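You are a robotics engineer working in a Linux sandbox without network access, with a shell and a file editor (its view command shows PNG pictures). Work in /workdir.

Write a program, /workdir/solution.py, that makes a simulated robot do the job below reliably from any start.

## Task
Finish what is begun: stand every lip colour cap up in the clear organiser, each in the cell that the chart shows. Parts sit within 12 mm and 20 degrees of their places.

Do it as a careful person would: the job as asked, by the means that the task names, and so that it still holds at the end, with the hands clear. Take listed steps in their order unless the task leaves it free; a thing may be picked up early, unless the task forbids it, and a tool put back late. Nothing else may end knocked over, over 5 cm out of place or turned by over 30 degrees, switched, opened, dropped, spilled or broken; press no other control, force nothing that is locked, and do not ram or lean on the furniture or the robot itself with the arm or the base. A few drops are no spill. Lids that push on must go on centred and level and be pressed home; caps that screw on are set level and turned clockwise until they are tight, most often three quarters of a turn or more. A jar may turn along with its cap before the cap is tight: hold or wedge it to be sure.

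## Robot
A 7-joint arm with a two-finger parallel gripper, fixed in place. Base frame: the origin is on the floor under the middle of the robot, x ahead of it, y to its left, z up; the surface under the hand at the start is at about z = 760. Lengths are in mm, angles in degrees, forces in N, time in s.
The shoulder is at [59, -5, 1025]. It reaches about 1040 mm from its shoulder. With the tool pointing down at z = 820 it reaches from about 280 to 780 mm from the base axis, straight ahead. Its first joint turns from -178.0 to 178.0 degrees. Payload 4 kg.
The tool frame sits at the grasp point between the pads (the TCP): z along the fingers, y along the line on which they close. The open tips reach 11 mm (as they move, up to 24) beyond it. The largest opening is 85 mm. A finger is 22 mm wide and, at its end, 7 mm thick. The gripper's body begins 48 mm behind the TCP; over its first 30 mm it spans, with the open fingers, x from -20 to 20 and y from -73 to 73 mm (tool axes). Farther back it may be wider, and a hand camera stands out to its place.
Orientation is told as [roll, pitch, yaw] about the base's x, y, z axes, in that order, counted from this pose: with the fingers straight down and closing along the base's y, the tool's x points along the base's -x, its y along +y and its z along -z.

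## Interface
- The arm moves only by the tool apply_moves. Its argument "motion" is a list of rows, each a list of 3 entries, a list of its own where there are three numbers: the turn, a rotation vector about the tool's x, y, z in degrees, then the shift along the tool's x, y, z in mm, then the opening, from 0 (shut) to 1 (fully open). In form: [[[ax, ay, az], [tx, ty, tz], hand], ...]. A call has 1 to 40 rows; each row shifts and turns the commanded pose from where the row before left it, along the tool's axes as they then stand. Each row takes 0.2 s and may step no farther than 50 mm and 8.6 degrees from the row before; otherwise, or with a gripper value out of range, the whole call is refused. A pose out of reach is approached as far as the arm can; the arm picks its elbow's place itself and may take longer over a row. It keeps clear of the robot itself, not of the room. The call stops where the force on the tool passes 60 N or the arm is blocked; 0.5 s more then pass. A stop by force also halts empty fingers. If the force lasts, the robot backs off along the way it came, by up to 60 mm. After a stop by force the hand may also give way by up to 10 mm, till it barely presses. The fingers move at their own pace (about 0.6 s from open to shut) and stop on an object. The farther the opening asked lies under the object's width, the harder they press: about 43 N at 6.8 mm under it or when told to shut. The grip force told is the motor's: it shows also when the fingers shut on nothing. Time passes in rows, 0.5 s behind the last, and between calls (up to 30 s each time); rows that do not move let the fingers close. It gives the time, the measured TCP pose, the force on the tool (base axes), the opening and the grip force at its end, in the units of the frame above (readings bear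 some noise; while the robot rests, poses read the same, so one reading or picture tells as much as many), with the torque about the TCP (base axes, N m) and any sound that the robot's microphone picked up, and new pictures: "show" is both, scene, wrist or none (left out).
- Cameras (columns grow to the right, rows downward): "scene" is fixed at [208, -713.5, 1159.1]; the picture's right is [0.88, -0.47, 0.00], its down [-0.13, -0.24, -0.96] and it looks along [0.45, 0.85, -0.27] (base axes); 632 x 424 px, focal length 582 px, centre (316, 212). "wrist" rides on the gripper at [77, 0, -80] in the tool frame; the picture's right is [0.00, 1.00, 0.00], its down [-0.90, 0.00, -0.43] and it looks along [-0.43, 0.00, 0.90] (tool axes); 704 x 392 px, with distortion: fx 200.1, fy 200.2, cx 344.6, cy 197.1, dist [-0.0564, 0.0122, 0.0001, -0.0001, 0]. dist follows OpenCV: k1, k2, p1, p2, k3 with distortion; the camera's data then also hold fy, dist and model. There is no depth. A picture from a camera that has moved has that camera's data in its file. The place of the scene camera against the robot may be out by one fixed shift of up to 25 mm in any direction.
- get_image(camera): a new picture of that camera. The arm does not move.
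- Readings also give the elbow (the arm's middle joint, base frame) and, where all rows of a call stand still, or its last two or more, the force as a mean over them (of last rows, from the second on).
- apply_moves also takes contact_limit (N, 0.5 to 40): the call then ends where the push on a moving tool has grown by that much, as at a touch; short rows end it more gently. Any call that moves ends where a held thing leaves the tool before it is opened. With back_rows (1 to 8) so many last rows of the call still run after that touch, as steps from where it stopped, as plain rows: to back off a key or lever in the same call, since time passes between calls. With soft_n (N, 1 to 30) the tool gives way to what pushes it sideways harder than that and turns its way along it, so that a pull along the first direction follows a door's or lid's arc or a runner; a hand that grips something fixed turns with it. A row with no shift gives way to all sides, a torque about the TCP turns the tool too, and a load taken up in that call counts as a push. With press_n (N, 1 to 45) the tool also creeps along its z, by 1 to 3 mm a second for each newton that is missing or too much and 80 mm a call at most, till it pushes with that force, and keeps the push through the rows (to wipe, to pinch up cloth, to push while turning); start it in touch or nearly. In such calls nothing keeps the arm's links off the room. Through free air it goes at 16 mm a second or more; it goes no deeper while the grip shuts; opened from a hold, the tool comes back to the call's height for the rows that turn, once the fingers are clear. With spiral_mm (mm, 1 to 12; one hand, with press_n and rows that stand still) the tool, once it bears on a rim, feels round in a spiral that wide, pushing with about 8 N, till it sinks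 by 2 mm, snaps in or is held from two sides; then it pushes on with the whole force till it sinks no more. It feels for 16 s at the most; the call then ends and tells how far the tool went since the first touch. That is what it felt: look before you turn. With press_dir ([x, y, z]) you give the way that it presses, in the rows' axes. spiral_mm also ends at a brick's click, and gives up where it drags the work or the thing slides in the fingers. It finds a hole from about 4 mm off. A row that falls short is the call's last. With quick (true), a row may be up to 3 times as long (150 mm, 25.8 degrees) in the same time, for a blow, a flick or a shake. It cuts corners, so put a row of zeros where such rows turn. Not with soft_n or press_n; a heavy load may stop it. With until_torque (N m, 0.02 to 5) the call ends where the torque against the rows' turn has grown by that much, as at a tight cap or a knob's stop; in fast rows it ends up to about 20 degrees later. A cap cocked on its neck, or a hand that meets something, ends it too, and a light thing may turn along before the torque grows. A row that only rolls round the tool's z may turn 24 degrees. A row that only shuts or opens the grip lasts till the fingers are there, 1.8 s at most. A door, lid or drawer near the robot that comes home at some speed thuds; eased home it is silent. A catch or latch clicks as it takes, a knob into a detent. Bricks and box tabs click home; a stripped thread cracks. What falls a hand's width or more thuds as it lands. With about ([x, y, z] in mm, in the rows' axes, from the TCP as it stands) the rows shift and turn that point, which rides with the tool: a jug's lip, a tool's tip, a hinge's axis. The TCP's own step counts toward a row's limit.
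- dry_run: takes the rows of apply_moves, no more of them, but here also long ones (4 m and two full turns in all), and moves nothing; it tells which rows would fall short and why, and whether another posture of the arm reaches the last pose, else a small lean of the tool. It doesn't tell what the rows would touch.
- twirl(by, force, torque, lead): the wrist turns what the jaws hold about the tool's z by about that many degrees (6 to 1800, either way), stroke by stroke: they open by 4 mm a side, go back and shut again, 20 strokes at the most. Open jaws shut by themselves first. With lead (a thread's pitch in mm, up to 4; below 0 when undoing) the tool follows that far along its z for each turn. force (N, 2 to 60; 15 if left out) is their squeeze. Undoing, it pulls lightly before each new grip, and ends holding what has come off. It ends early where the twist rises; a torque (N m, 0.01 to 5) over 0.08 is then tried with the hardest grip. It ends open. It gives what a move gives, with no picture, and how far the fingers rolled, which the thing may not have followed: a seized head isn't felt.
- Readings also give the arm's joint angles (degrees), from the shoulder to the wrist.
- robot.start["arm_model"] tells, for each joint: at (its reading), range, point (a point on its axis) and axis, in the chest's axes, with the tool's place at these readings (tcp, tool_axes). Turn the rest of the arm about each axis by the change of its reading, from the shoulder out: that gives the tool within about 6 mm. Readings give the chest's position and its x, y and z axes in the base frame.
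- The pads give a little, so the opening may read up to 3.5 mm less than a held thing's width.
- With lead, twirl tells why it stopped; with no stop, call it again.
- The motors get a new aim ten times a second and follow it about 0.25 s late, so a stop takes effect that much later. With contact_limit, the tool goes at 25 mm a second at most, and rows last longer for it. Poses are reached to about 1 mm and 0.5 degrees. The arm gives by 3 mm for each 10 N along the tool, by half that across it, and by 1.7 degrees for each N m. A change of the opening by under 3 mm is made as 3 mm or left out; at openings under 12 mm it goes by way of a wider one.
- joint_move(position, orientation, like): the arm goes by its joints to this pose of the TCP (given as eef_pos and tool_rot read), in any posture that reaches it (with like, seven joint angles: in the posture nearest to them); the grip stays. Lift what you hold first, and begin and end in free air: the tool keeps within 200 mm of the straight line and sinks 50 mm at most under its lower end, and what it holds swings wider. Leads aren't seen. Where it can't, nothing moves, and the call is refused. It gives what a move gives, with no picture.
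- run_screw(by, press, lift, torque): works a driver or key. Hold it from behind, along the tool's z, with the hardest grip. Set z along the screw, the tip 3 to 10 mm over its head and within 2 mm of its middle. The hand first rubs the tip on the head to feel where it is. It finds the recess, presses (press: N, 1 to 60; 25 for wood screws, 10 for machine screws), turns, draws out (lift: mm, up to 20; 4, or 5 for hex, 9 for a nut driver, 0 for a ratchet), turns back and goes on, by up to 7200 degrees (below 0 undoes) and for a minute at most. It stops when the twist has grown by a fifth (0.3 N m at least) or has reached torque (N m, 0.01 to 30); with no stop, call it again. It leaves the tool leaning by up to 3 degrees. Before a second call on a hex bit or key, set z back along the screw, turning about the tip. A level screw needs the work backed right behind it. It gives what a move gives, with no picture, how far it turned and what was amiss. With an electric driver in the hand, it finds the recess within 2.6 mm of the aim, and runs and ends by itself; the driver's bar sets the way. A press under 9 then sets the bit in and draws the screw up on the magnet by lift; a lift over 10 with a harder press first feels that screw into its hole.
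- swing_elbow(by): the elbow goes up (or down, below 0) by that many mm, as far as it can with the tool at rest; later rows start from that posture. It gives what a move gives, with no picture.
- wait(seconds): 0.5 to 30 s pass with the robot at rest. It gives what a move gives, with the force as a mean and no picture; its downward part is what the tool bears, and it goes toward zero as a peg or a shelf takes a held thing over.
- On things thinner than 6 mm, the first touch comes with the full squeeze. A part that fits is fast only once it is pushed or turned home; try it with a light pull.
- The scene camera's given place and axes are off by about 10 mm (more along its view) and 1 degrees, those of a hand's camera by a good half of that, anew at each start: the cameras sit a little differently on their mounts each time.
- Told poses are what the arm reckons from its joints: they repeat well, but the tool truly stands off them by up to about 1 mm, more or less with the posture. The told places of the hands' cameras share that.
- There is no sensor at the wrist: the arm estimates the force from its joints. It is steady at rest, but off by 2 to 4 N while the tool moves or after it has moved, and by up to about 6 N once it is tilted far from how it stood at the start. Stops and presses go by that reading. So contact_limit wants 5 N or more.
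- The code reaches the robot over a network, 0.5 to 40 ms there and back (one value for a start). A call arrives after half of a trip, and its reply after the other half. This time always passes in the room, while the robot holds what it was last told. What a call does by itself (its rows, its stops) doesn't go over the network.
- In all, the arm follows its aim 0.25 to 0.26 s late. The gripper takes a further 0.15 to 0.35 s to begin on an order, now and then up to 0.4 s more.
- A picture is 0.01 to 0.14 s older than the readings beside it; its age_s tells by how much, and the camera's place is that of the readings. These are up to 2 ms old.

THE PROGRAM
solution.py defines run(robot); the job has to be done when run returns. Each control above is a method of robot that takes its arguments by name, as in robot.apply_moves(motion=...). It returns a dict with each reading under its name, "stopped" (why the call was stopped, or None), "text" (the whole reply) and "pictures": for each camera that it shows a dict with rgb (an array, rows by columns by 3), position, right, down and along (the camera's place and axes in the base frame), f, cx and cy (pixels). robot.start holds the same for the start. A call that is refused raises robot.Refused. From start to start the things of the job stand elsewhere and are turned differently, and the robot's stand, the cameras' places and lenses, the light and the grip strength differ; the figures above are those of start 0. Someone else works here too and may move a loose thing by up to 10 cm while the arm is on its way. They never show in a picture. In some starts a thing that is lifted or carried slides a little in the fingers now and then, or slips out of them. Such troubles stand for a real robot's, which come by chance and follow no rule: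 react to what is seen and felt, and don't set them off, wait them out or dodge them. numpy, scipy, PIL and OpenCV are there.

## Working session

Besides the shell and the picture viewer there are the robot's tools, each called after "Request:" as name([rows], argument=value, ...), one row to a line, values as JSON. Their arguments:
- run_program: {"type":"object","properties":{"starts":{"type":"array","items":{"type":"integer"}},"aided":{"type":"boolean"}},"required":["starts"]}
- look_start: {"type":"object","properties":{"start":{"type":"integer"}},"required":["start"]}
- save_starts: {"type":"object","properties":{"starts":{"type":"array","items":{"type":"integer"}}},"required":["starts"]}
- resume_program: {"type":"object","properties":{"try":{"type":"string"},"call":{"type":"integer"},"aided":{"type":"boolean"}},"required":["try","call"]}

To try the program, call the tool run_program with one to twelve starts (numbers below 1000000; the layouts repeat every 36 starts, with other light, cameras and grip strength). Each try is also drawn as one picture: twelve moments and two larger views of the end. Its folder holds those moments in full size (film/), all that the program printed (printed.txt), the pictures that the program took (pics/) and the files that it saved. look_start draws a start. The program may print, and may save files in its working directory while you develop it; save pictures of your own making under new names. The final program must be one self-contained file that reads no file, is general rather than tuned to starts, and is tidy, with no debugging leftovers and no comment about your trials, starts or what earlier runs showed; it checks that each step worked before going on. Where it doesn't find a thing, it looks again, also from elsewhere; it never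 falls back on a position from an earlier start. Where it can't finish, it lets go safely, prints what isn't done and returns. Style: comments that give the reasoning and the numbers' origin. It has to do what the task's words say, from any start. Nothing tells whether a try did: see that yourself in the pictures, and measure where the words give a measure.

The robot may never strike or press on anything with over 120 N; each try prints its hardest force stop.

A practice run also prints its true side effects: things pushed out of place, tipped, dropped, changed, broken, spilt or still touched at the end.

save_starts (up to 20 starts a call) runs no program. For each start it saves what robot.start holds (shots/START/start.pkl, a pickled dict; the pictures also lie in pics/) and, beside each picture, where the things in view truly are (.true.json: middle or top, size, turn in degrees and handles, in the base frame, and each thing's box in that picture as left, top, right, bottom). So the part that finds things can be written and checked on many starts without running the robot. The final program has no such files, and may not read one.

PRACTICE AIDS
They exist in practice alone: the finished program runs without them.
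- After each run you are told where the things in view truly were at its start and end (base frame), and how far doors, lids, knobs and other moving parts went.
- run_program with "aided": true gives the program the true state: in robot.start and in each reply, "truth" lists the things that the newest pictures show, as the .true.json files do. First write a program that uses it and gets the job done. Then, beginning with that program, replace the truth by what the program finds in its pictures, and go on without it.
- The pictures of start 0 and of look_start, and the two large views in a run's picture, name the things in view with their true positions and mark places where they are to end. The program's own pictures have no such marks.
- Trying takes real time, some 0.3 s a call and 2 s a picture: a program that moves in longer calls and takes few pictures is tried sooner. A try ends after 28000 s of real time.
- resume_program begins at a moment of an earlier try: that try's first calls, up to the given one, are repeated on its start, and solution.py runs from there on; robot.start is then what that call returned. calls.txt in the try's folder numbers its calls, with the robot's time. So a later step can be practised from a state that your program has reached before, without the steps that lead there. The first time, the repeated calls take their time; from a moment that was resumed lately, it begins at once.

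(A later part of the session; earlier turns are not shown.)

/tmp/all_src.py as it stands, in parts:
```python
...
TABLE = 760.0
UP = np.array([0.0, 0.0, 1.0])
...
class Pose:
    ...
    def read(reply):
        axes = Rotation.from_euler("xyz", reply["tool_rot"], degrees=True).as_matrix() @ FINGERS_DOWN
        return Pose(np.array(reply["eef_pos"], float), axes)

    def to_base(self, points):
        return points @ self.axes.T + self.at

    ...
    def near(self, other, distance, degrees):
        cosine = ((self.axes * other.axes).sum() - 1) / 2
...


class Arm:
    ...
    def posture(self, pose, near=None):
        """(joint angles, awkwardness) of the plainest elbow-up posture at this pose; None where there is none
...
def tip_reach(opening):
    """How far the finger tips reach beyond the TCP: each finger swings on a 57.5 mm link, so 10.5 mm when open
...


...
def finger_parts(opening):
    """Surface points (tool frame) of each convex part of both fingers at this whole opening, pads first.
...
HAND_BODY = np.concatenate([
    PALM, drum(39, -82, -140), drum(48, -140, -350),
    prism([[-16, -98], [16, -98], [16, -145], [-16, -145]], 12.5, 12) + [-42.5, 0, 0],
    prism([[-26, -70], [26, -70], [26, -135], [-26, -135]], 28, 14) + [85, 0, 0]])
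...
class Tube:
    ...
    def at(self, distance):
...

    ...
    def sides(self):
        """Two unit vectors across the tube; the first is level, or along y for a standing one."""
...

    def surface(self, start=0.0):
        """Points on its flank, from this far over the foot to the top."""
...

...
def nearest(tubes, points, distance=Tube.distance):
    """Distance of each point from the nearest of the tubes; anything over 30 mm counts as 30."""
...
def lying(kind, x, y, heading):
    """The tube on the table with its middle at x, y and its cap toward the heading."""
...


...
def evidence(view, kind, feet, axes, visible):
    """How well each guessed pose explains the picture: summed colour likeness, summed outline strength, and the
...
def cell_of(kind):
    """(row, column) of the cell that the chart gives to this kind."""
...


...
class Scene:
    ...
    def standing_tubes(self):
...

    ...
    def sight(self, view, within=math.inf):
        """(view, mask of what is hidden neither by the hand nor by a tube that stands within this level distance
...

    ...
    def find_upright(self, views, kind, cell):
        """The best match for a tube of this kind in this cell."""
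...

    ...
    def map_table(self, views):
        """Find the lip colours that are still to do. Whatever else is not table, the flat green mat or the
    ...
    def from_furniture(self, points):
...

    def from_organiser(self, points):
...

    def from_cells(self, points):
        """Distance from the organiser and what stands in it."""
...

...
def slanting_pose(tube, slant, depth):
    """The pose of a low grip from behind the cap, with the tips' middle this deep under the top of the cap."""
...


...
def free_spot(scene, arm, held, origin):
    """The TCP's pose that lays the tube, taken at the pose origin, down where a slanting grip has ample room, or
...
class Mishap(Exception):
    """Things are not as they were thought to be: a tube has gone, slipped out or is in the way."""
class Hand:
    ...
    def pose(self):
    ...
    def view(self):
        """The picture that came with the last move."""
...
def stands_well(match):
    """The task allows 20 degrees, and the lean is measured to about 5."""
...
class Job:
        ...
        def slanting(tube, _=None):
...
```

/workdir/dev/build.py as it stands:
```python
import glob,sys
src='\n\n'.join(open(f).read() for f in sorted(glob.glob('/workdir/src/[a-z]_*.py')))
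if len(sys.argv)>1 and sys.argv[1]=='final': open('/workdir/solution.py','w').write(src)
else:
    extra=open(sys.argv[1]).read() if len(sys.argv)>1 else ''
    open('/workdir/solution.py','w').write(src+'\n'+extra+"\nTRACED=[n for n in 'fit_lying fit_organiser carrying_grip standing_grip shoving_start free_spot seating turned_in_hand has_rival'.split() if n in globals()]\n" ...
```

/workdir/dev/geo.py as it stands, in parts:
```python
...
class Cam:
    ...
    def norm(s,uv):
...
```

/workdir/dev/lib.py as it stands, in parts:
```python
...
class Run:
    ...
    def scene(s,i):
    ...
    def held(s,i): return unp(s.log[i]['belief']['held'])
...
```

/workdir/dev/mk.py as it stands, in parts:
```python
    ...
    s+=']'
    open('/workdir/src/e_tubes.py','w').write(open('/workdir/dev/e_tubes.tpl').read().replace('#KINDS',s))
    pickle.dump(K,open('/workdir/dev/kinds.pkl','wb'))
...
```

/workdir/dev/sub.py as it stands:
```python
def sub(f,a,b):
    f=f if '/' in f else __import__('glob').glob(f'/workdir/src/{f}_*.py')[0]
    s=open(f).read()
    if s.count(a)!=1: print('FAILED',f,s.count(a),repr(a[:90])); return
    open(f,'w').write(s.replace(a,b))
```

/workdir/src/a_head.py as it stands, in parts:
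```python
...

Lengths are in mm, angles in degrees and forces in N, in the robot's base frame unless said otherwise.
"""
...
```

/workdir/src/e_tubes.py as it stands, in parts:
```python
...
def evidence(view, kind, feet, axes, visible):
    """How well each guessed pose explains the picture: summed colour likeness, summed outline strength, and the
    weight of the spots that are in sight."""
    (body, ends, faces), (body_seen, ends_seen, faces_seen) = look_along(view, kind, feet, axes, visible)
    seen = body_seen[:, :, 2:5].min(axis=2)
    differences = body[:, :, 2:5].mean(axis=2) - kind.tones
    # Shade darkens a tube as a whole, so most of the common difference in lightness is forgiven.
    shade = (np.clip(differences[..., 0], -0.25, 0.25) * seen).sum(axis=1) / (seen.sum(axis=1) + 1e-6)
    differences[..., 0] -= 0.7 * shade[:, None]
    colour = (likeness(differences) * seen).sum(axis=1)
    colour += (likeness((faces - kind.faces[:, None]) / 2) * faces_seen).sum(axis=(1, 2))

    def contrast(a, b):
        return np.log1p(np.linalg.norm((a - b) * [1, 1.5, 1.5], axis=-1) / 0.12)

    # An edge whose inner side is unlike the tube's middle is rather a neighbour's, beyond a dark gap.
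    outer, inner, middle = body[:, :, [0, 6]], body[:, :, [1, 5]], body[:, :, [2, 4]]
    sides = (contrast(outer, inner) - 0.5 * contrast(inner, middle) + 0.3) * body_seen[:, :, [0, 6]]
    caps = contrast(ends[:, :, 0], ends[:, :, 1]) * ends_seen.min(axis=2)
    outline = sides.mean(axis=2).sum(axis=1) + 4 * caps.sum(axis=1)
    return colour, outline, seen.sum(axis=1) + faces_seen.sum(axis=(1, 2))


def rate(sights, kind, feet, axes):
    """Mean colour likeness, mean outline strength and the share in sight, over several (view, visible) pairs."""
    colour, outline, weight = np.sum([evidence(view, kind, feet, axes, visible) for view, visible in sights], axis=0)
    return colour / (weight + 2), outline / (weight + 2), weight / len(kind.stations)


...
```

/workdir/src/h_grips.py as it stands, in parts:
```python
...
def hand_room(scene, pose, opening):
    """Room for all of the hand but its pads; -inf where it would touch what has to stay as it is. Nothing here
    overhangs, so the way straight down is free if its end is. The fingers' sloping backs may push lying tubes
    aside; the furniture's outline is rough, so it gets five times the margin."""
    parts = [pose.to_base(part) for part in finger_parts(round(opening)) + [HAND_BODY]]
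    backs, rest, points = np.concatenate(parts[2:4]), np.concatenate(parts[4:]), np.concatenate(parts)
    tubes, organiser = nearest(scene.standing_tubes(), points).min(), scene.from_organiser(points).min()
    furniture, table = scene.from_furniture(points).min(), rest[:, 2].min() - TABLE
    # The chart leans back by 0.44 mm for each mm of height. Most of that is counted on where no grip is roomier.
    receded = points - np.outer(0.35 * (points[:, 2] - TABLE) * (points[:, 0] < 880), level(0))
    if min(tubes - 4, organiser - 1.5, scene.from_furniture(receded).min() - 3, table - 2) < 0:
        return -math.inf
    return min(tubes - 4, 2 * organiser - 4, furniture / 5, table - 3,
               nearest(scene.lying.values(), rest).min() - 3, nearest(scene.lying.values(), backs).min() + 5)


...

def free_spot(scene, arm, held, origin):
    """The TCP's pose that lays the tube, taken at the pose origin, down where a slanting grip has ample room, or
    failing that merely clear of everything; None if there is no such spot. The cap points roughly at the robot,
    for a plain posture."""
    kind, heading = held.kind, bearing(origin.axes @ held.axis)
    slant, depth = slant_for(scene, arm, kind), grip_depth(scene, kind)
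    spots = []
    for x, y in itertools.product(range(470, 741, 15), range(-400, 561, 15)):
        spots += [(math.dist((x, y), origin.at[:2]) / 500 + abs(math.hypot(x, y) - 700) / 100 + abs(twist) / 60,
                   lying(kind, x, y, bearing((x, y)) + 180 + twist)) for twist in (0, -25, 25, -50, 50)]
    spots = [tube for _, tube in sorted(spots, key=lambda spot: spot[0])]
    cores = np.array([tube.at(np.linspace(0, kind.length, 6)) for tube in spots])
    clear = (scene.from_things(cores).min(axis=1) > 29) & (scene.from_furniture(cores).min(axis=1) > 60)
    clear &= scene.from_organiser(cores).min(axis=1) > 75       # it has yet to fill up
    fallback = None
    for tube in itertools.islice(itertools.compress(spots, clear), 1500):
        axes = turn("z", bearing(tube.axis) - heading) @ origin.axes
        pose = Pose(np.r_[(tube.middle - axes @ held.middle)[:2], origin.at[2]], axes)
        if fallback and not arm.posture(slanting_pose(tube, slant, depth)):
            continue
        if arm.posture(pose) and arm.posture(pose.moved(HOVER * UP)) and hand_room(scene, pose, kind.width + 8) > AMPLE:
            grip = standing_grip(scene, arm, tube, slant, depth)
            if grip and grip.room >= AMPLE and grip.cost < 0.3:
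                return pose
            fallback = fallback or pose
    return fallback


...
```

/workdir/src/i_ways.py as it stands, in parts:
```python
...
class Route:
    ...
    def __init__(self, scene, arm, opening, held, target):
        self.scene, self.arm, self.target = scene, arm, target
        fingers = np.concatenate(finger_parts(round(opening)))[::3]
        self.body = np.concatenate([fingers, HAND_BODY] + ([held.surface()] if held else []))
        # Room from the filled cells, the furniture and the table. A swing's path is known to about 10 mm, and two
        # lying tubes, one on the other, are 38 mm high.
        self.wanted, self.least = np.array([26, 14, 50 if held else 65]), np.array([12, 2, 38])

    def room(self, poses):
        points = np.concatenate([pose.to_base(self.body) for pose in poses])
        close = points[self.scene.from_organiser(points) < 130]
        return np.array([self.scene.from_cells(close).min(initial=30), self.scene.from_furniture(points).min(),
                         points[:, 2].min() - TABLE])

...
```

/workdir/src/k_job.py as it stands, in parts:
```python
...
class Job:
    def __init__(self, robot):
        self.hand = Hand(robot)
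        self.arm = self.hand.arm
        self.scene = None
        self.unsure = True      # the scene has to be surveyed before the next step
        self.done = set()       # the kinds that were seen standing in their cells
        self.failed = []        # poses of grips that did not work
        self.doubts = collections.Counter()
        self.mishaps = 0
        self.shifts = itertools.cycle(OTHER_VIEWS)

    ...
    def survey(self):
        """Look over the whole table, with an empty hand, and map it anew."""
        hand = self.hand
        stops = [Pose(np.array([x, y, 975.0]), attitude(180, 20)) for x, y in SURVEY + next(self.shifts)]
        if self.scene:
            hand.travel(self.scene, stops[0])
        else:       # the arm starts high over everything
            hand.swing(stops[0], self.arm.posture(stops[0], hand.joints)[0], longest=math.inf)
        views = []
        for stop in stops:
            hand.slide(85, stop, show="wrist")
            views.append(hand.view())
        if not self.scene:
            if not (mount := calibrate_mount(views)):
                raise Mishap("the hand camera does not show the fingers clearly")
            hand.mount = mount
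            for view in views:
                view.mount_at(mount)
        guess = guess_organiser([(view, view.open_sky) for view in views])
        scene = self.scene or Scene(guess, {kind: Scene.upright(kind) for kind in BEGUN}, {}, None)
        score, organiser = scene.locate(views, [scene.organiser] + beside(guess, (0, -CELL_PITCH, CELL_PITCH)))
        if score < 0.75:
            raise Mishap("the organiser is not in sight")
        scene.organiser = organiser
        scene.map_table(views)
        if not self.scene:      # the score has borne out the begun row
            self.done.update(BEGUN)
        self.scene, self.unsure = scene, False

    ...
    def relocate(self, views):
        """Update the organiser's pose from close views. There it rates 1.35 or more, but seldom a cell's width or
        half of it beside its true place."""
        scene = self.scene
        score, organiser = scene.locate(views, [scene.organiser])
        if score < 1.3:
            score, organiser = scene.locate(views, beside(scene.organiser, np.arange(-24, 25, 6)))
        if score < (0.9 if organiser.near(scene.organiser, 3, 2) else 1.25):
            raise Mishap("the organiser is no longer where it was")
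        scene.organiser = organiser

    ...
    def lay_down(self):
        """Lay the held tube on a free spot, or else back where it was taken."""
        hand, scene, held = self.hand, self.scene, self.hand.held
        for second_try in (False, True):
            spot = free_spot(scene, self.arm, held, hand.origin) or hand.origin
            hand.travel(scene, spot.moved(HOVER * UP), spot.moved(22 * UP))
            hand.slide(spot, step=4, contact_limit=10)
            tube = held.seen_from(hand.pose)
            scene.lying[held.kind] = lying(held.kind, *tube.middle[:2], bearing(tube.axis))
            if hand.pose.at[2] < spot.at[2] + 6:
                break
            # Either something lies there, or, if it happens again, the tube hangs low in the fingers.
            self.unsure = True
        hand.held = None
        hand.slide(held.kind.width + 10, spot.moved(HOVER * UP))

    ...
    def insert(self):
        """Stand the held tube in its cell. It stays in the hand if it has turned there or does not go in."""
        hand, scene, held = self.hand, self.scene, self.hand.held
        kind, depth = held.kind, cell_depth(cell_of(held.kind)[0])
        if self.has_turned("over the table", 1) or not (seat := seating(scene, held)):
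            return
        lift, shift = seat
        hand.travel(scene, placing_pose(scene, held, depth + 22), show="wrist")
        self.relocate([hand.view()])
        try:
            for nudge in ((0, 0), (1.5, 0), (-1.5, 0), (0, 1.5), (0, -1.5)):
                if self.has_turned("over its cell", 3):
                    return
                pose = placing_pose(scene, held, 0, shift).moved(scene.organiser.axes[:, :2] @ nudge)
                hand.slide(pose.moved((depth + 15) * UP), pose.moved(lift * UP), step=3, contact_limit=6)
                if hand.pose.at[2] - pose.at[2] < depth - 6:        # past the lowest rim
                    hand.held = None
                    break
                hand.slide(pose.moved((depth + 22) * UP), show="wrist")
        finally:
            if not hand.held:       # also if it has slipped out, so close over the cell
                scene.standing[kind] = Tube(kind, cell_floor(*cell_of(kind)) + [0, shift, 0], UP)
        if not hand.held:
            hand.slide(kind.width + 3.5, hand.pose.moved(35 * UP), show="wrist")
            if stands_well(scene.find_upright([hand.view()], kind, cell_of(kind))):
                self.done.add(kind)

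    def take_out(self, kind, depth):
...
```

```bash
cd /workdir && cat > /tmp/e.py <<'EOF'
exec(open('/workdir/dev/sub.py').read())
T='/workdir/dev/e_tubes.tpl'
# outline weighted by its own visibility
sub(T,'''    """How well each guessed pose explains the picture: summed colour likeness, summed outline strength, and the
    weight of the spots that are in sight."""''','''    """How well each guessed pose explains the picture: summed colour likeness and summed outline strength, each
    followed by the weight of its spots that are in sight."""''')
sub(T,'''    outline = sides.mean(axis=2).sum(axis=1) + 4 * caps.sum(axis=1)
    return colour, outline, seen.sum(axis=1) + faces_seen.sum(axis=(1, 2))
''','''    outline = sides.mean(axis=2).sum(axis=1) + 4 * caps.sum(axis=1)
    outline_seen = np.maximum(body_seen[:, :, [0, 6]].mean(axis=2).sum(axis=1), 4 * ends_seen.min(axis=2).sum(axis=1))
    return colour, seen.sum(axis=1) + faces_seen.sum(axis=(1, 2)), outline, outline_seen
''')
sub(T,'''    colour, outline, weight = np.sum([evidence(view, kind, feet, axes, visible) for view, visible in sights], axis=0)
    return colour / (weight + 2), outline / (weight + 2), weight / len(kind.stations)
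''','''    colour, weight, outline, edges = sum(np.array(evidence(view, kind, feet, axes, mask)) for view, mask in sights)
    return colour / (weight + 2), outline / (np.maximum(weight, edges) + 2), weight / len(kind.stations)
''')
# the hand's body over lying tubes
sub('h','''    aside; the furniture's outline is rough, so it gets five times the margin."""
    parts = [pose.to_base(part) for part in finger_parts(round(opening)) + [HAND_BODY]]
    backs, rest, points = np.concatenate(parts[2:4]), np.concatenate(parts[4:]), np.concatenate(parts)
    tubes, organiser = nearest(scene.standing_tubes(), points).min(), scene.from_organiser(points).min()
    furniture, table = scene.from_furniture(points).min(), rest[:, 2].min() - TABLE
''','''    aside. The outlines of the furniture and of the hand's body are rough, so they get wider margins."""
    parts = [pose.to_base(part) for part in finger_parts(round(opening)) + [HAND_BODY]]
    backs, links, body, points = *map(np.concatenate, (parts[2:4], parts[4:-1])), parts[-1], np.concatenate(parts)
    tubes, organiser = nearest(scene.standing_tubes(), points).min(), scene.from_organiser(points).min()
    furniture, table = scene.from_furniture(points).min(), min(links[:, 2].min(), body[:, 2].min()) - TABLE
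''')
sub('h','''    return min(tubes - 4, 2 * organiser - 4, furniture / 5, table - 3,
               nearest(scene.lying.values(), rest).min() - 3, nearest(scene.lying.values(), backs).min() + 5)
''','''    loose = min(nearest(scene.lying.values(), part).min() - margin
                for part, margin in ((backs, -5), (links, 3), (body, 9)))
    return min(tubes - 4, 2 * organiser - 4, furniture / 5, table - 3, loose)
''')
sub('h','''def free_spot(scene, arm, held, origin):
    """The TCP's pose that lays the tube, taken at the pose origin, down where a slanting grip has ample room, or
    failing that merely clear of everything; None if there is no such spot. The cap points roughly at the robot,
    for a plain posture."""''','''def free_spot(scene, arm, held, origin, failed=()):
    """The TCP's pose that lays the tube, taken at the pose origin, down where a slanting grip has ample room and
    is none of the failed ones, or else merely clear of everything; None if there is no such spot. The cap points
    roughly at the robot, for a plain posture."""''')
sub('h','''        if fallback and not arm.posture(slanting_pose(tube, slant, depth)):
            continue
''','''        slanting = slanting_pose(tube, slant, depth)
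        if any(slanting.near(other, 40, 30) for other in failed) or fallback and not arm.posture(slanting):
            continue
''')
sub('k','free_spot(scene, self.arm, held, hand.origin) or','free_spot(scene, self.arm, held, hand.origin, self.failed) or')
# drooping tubes
sub('i','''        self.body = np.concatenate([fingers, HAND_BODY] + ([held.surface()] if held else []))
''','''        self.body = np.concatenate([fingers, HAND_BODY] + ([held.surface()] if held else []))
        self.spine = np.vstack([tip_reach(opening) * UP, *(held.at(np.linspace(0, held.kind.length, 8)) if held else [])])
''')
sub('i','''        close = points[self.scene.from_organiser(points) < 130]
''','''        # A held tube may droop between the pads by some 35 degrees, and must still pass the organiser.
        drooped = np.array([pose.to_base(self.spine) for pose in poses])
        drooped[..., 2] -= 0.7 * np.linalg.norm((drooped - drooped[:, :1])[..., :2], axis=-1)
        close = np.concatenate([points[self.scene.from_organiser(points) < 130], *drooped])
''')
sub('i','self.scene.from_cells(close).min(initial=30)','self.scene.from_cells(close).min()')
# re-survey with a well-filled organiser
sub('k','''        self.done = set()       # the kinds that were seen standing in their cells
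''','''        self.located = False    # the last close look found the organiser
        self.done = set()       # the kinds that were seen standing in their cells
''')
sub('k','''        if score < 0.75:
            raise Mishap("the organiser is not in sight")
        scene.organiser = organiser
        scene.map_table(views)
''','''        # Well filled, it hides its rims from these views and may rate higher a cell beside its place, up to 1.15.
        if score > (1.15 if self.located else 0.75):
            scene.organiser = organiser
        elif not self.located:
            raise Mishap("the organiser is not in sight")
        scene.map_table(views)
''')
sub('k','''        if score < (0.9 if organiser.near(scene.organiser, 3, 2) else 1.25):
            raise''','''        self.located = score > (0.9 if organiser.near(scene.organiser, 3, 2) else 1.25)
        if not self.located:
            raise''')
sub('k','''            if stands_well(scene.find_upright([hand.view()], kind, cell_of(kind))):
                self.done.add(kind)
''','''            match = scene.find_upright([hand.view()], kind, cell_of(kind))
            if stands_well(match) or match.share < 0.5:     # behind a filled row, having felt it go in has to do
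                self.done.add(kind)
''')
EOF
python /tmp/e.py && python dev/mk.py && python dev/build.py final && awk 'length>120{print FILENAME": "FNR}' src/*.py; cat dev/fake.py
```

```text
src/i_ways.py: 14
# kinematic stand-in for the robot: checks the planning code paths and timing without the simulator
exec(open('/workdir/dev/lib.py').read())
class Fake:
    def __init__(s,arm,start):
        s.arm=arm; s.p=Pose(np.array([560.,380,975]),attitude(180,20)); s.q=arm.posture(s.p)[0]; s.w=85; s.start={**start,**s.rep()}; s.n=0; s.t=0; s.job=None; s.low=[]; s.top=[]; s.min=np.full(3,99.)
    def rep(s): return dict(eef_pos=s.p.at.tolist(),tool_rot=Rotation.from_matrix(s.p.axes@FINGERS_DOWN).as_euler('xyz',degrees=True).tolist(),grip_width=s.w,stopped=None,**{'joint angles':list(s.q)})
    def room(s,p):
        h=s.job.hand; S=s.job.scene; b=hand_points(s.w); b=p.to_base(np.concatenate([b,h.held.surface()]) if h.held else b)
        return np.array([S.from_cells(b).min(),S.from_furniture(b).min(),b[:,2].min()-TABLE])
    def apply_moves(s,motion,**k):
        s.n+=1; s.t+=.5+.2*len(motion); up=True
        for a,t,g in motion:
            assert np.linalg.norm(a)<8.6 and np.linalg.norm(t)<=50 and 0<=g<=1
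            p=s.p; s.p=Pose(s.p.to_base(np.array(t,float)),s.p.axes@Rotation.from_rotvec(a,degrees=True).as_matrix())
            if g: s.w=g*85
            elif not s.job.hand.held: s.w=min(s.job.scene.lying.values(),key=lambda t:t.distance(s.p.to_base(np.array([0,0,20.])))).kind.width
            if 'contact_limit' not in k and math.dist(p.at[:2],s.p.at[:2])>.5 and ((r:=s.room(s.p))<[3.5,0,24]).any(): s.low.append(('slide',r.round()))
            r=s.arm.posture(s.p,s.q)
            if r is None: s.low.append(('reach',s.p.at.round()))
            else: s.q=r[0]
        return s.rep()
    def joint_move(s,position,orientation,like):
        s.n+=1; s.t+=.5+abs(s.q-like).max()/20; P=[s.arm.forward(q)[0] for q in np.linspace(s.q,like,20)]
        s.min=np.minimum(s.min,np.min([s.room(p) for p in P],axis=0))
        if s.job.hand.held: s.top.append(max(s.job.hand.held.seen_from(p).middle[2] for p in P)-TABLE)
        s.q=np.array(like); s.p=Pose.read(dict(eef_pos=position,tool_rot=orientation)); return s.rep()
def fsurvey(s):
    for x,y in SURVEY[[0,-1]]: s.hand.travel(s.scene,Pose(np.array([x,y,975.]),attitude(180,20)),85)
    s.unsure=False
Hand.view=lambda s:None; Job.survey=fsurvey; Fake.Refused=KeyError; Job.refit=lambda s,v,t:t; Job.relocate=lambda s,v:None; Scene.sight=lambda *a:None
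turned_in_hand=has_rival=lambda *a:None; Scene.find_upright=lambda s,v,k,c:Match(Scene.upright(k),1,1,1)
_seat=seating; LIFTS=[]; PT=[]
def seating(S,h): r=_seat(S,h); LIFTS.append('%s:%g/%.1f'%(h.kind.name[:5],*r) if r else h.kind.name+'NONE'); return r
_plan=Route.plan
def plan(*a): t=time.time(); r=_plan(*a); PT.append(time.time()-t); return r
Route.plan=plan
F={**pickle.load(open('/workdir/dev/found0.pkl','rb')),**pickle.load(open('/workdir/dev/found1.pkl','rb'))}
if __name__=='__main__':
  for n,(d,(S,arm,t)) in enumerate(scenes().items()):
    if not (any(d.endswith('start'+a) for a in sys.argv[1:]) or sys.argv[1]=='%%%d'%(n%2)): continue
    t0=time.time(); R=Fake(arm,F[d]['start']); J=Job(R); R.job=J; J.scene=S; LIFTS.clear(); PT.clear(); J.work()
    print(d[14:],'%.0fs'%(time.time()-t0),'plan %d %.1f %.1f'%(len(PT),np.mean(PT),max(PT)),'calls',R.n,'sim %.0f'%R.t,len(J.done),'swing',R.min.round(),'top',np.percentile(R.top,[50,100]).round(),R.low[:4],*(LIFTS if '-v' in sys.argv else []),flush=True)
```

```bash
cd /workdir && cat > /tmp/e.py <<'EOF'
exec(open('/workdir/dev/sub.py').read())
sub('i','''        self.spine = np.vstack([tip_reach(opening) * UP, *(held.at(np.linspace(0, held.kind.length, 8)) if held else [])])
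''','''        tips = tip_reach(opening) * UP
        self.spine = np.vstack([tips, held.at(np.linspace(0, held.kind.length, 8)) if held else tips])
''')
sub('h','''    backs, links, body, points = *map(np.concatenate, (parts[2:4], parts[4:-1])), parts[-1], np.concatenate(parts)
''','''    backs, links, body, points = map(np.concatenate, (parts[2:4], parts[4:-1], parts[-1:], parts))
''')
EOF
python /tmp/e.py; export OMP_NUM_THREADS=1; (timeout 560 python dev/fake.py 13 69 18 38 > /tmp/o1 2>&1 & timeout 560 python dev/fake.py 19 26 1 6 > /tmp/o2 2>&1; wait); cat /tmp/o1 /tmp/o2 | cut -c1-250
```

```text
All lip colours stand in their cells.
005_start18 94s plan 81 0.8 4.9 calls 589 sim 1127 24 swing [23. 12. 48.] top [101. 205.] [('slide', array([30., -3., 46.]))]
All lip colours stand in their cells.
010_start13 89s plan 81 0.8 5.2 calls 590 sim 1090 24 swing [25.  9. 50.] top [110. 310.] [('slide', array([30., -9., 47.])), ('reach', array([ 566.,  -57., 1004.]))]
All lip colours stand in their cells.
011_start38 95s plan 77 0.9 8.4 calls 566 sim 1094 24 swing [24. 11. 50.] top [100. 324.] []
All lip colours stand in their cells.
011_start69 97s plan 84 0.8 6.4 calls 619 sim 1198 24 swing [24. 12. 48.] top [101. 254.] [('reach', array([ 549., -200.,  907.])), ('reach', array([ 549., -200.,  867.])), ('reach', array([ 549., -200.,  867.])), ('reach', array([ 549., -200.,  907.
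All lip colours stand in their cells.
005_start1 99s plan 81 0.8 5.5 calls 601 sim 1163 24 swing [23. 12. 49.] top [103. 377.] []
All lip colours stand in their cells.
005_start19 124s plan 80 1.1 6.8 calls 585 sim 1125 24 swing [16.  4. 49.] top [104. 254.] [('slide', array([30., -2., 47.]))]
All lip colours stand in their cells.
005_start26 89s plan 77 0.8 5.9 calls 561 sim 1090 24 swing [24. 11. 50.] top [101. 267.] []
All lip colours stand in their cells.
005_start6 81s plan 82 0.6 5.3 calls 627 sim 1183 24 swing [23.  6. 54.] top [120. 270.] [('slide', array([30., -3., 47.]))]
```

```bash
cd /workdir && cat > /tmp/e.py <<'EOF'
exec(open('/workdir/dev/sub.py').read())
sub('a','''Lengths are in mm,''','''Only the hand camera is used. A survey of the table finds the organiser by its rims and each lying tube by its size
and colours. The tubes are then done from the back row to the front. A tube is gripped low from behind its cap, so
that tilting the hand stands it up, and is lowered into its cell by touch. One that has no room for that grip is first
carried to a free spot. The opening, the force and close pictures check each step; whenever one of them disagrees,
the table is surveyed again.

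Lengths are in mm,''')
EOF
python /tmp/e.py; echo "BUDGET=7000" > /tmp/extra.py; python dev/build.py /tmp/extra.py; sed -n '/^KINDS/,/^]/p' src/e_tubes.py | head -70
```

```text
KINDS = [
    Kind("square silver", 14, "737371 7d776a", "65:7d7c7a 72:7f6f6b 85:86827f 92:80726e 108:898785", square=True),
    Kind("square beige", 12, "6f6661 8b756a", "8:6f655f 78:7d6b61 108:8d7264", square=True),
    Kind("tulip top", 16, "747274 877c70", "5:706d6f 24:5c565a 57:595057 74:645a5d 109:908276"),
    Kind("slim red", 12, "4f3c3d 882215",
         "14:4f3637 21:634c4d 46:502928 63:4c201f 68:583431 76:451e1d 79:611d18 88:841b10 116:981f11"),
    Kind("slim black", 12, "59585a 121313", "20:484749 47:221f1e 65:1d1717 69:383231 79:201919 116:0d0d0d"),
    Kind("all orange", 16, "79726f 886c49", "12:776c68 23:7c6a63 27:6b4e3d 66:744f39 79:6b4d3c 117:7f6545"),
    Kind("slim white, crusted", 12.5, "777676 848486", "55:817f80 60:585352 102.5:808082"),
    Kind("long, all pink", 16, "442f2c 685b5a", "4:665a5a 75:785657 79:654c4a 86:81695c 104:7a5c5b 108:6c5a59"),
    Kind("short, black cap", 16, "403c3c 29292a",
         "4:413b3b 7:4e3a3a 25:663f40 44:654344 48:4a3b34 61:2d2923 67:4c422e 70:28251f 86:242425"),
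    Kind("long, black cap", 16, "5f5d5d 2a292a",
         "4:5d5a59 7:594847 56:623e3b 59:573d39 62:47392e 75:302a21 80:524731 83:2d291f 101:201f20"),
    Kind("dark red, grey cap", 17, "564846 524f51", "9:534340 52:4f2f2c 68:573b36 80:4b302e 85:493937 115:484243"),
    Kind("mauve, pink cap", 14, "413737 775862", "8:3f3333 43:3f2e2e 82:3d2f30 90:5b4244 122.5:74515c"),
    Kind("cream, crusted", 16, "78726e 777471", "39:877e78 44:685e56 83:827e78"),
    Kind("red, silver cap", 15, "523430 9c8786", "6:4e4847 9:674945 53:6b3f38 56:55403c 102:746c68"),
    Kind("all purple", 17, "636068 1d1a22", "13:575360 51:4f4a60 97:4d475e 101:494652"),
    Kind("coral and pink", 16, "381f1b 552a23",
         "4:5e372f 28:743a2e 31:81534a 62:8e675f 65:723f35 85:703226 89.5:743f36"),
    Kind("flowers on the cap", 13.5, "4d3f2d 322c2c", "14:5a2c26 30:663e38 47:61433e 58:58433f 89:705d5e 94:5f5554"),
    Kind("red stripes", 18, "86796d 2f2a28",
         "4:8b776b 12:89564b 15:86433a 23:8c4f46 26:823f37 29:835f58 76:797671 80:4c4b4a"),
    Kind("black lipstick", 20, "5c4c24 1a1a1a", "4:1e1a14 9:151414 66:0d0d11 70.5:18181a"),
    Kind("pale pink, lemon", 18, "786969 675d65",
         "8:867170 11:73624e 20:817549 23:87745e 36:8f7475 51:80656a 69:6c5d68"),
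    Kind("lilac cap, no lemon", 18, "8c7976 2c2728", "42:816864 69:61525b 74:4d4448"),
    Kind("peach, lemon", 18, "523d39 645d5e", "8:8c6b63 11:79614c 21:87764b 24:8b705a 40:8e6c67 55:886a6b 73:766668"),
    Kind("square pink lipstick", 20, "5d4944 726865",
         "5:8c7460 18:8e7b54 21:8a715a 51:94736a 56:7a544c 73:937369 77:7b6b67", square=True),
    Kind("brown, gold cap", 16.5, "332c26 6d6146", "30:3f362d 41:4f4336 44:5c4b28 75:7b6224 79:6f5f38"),
]
```

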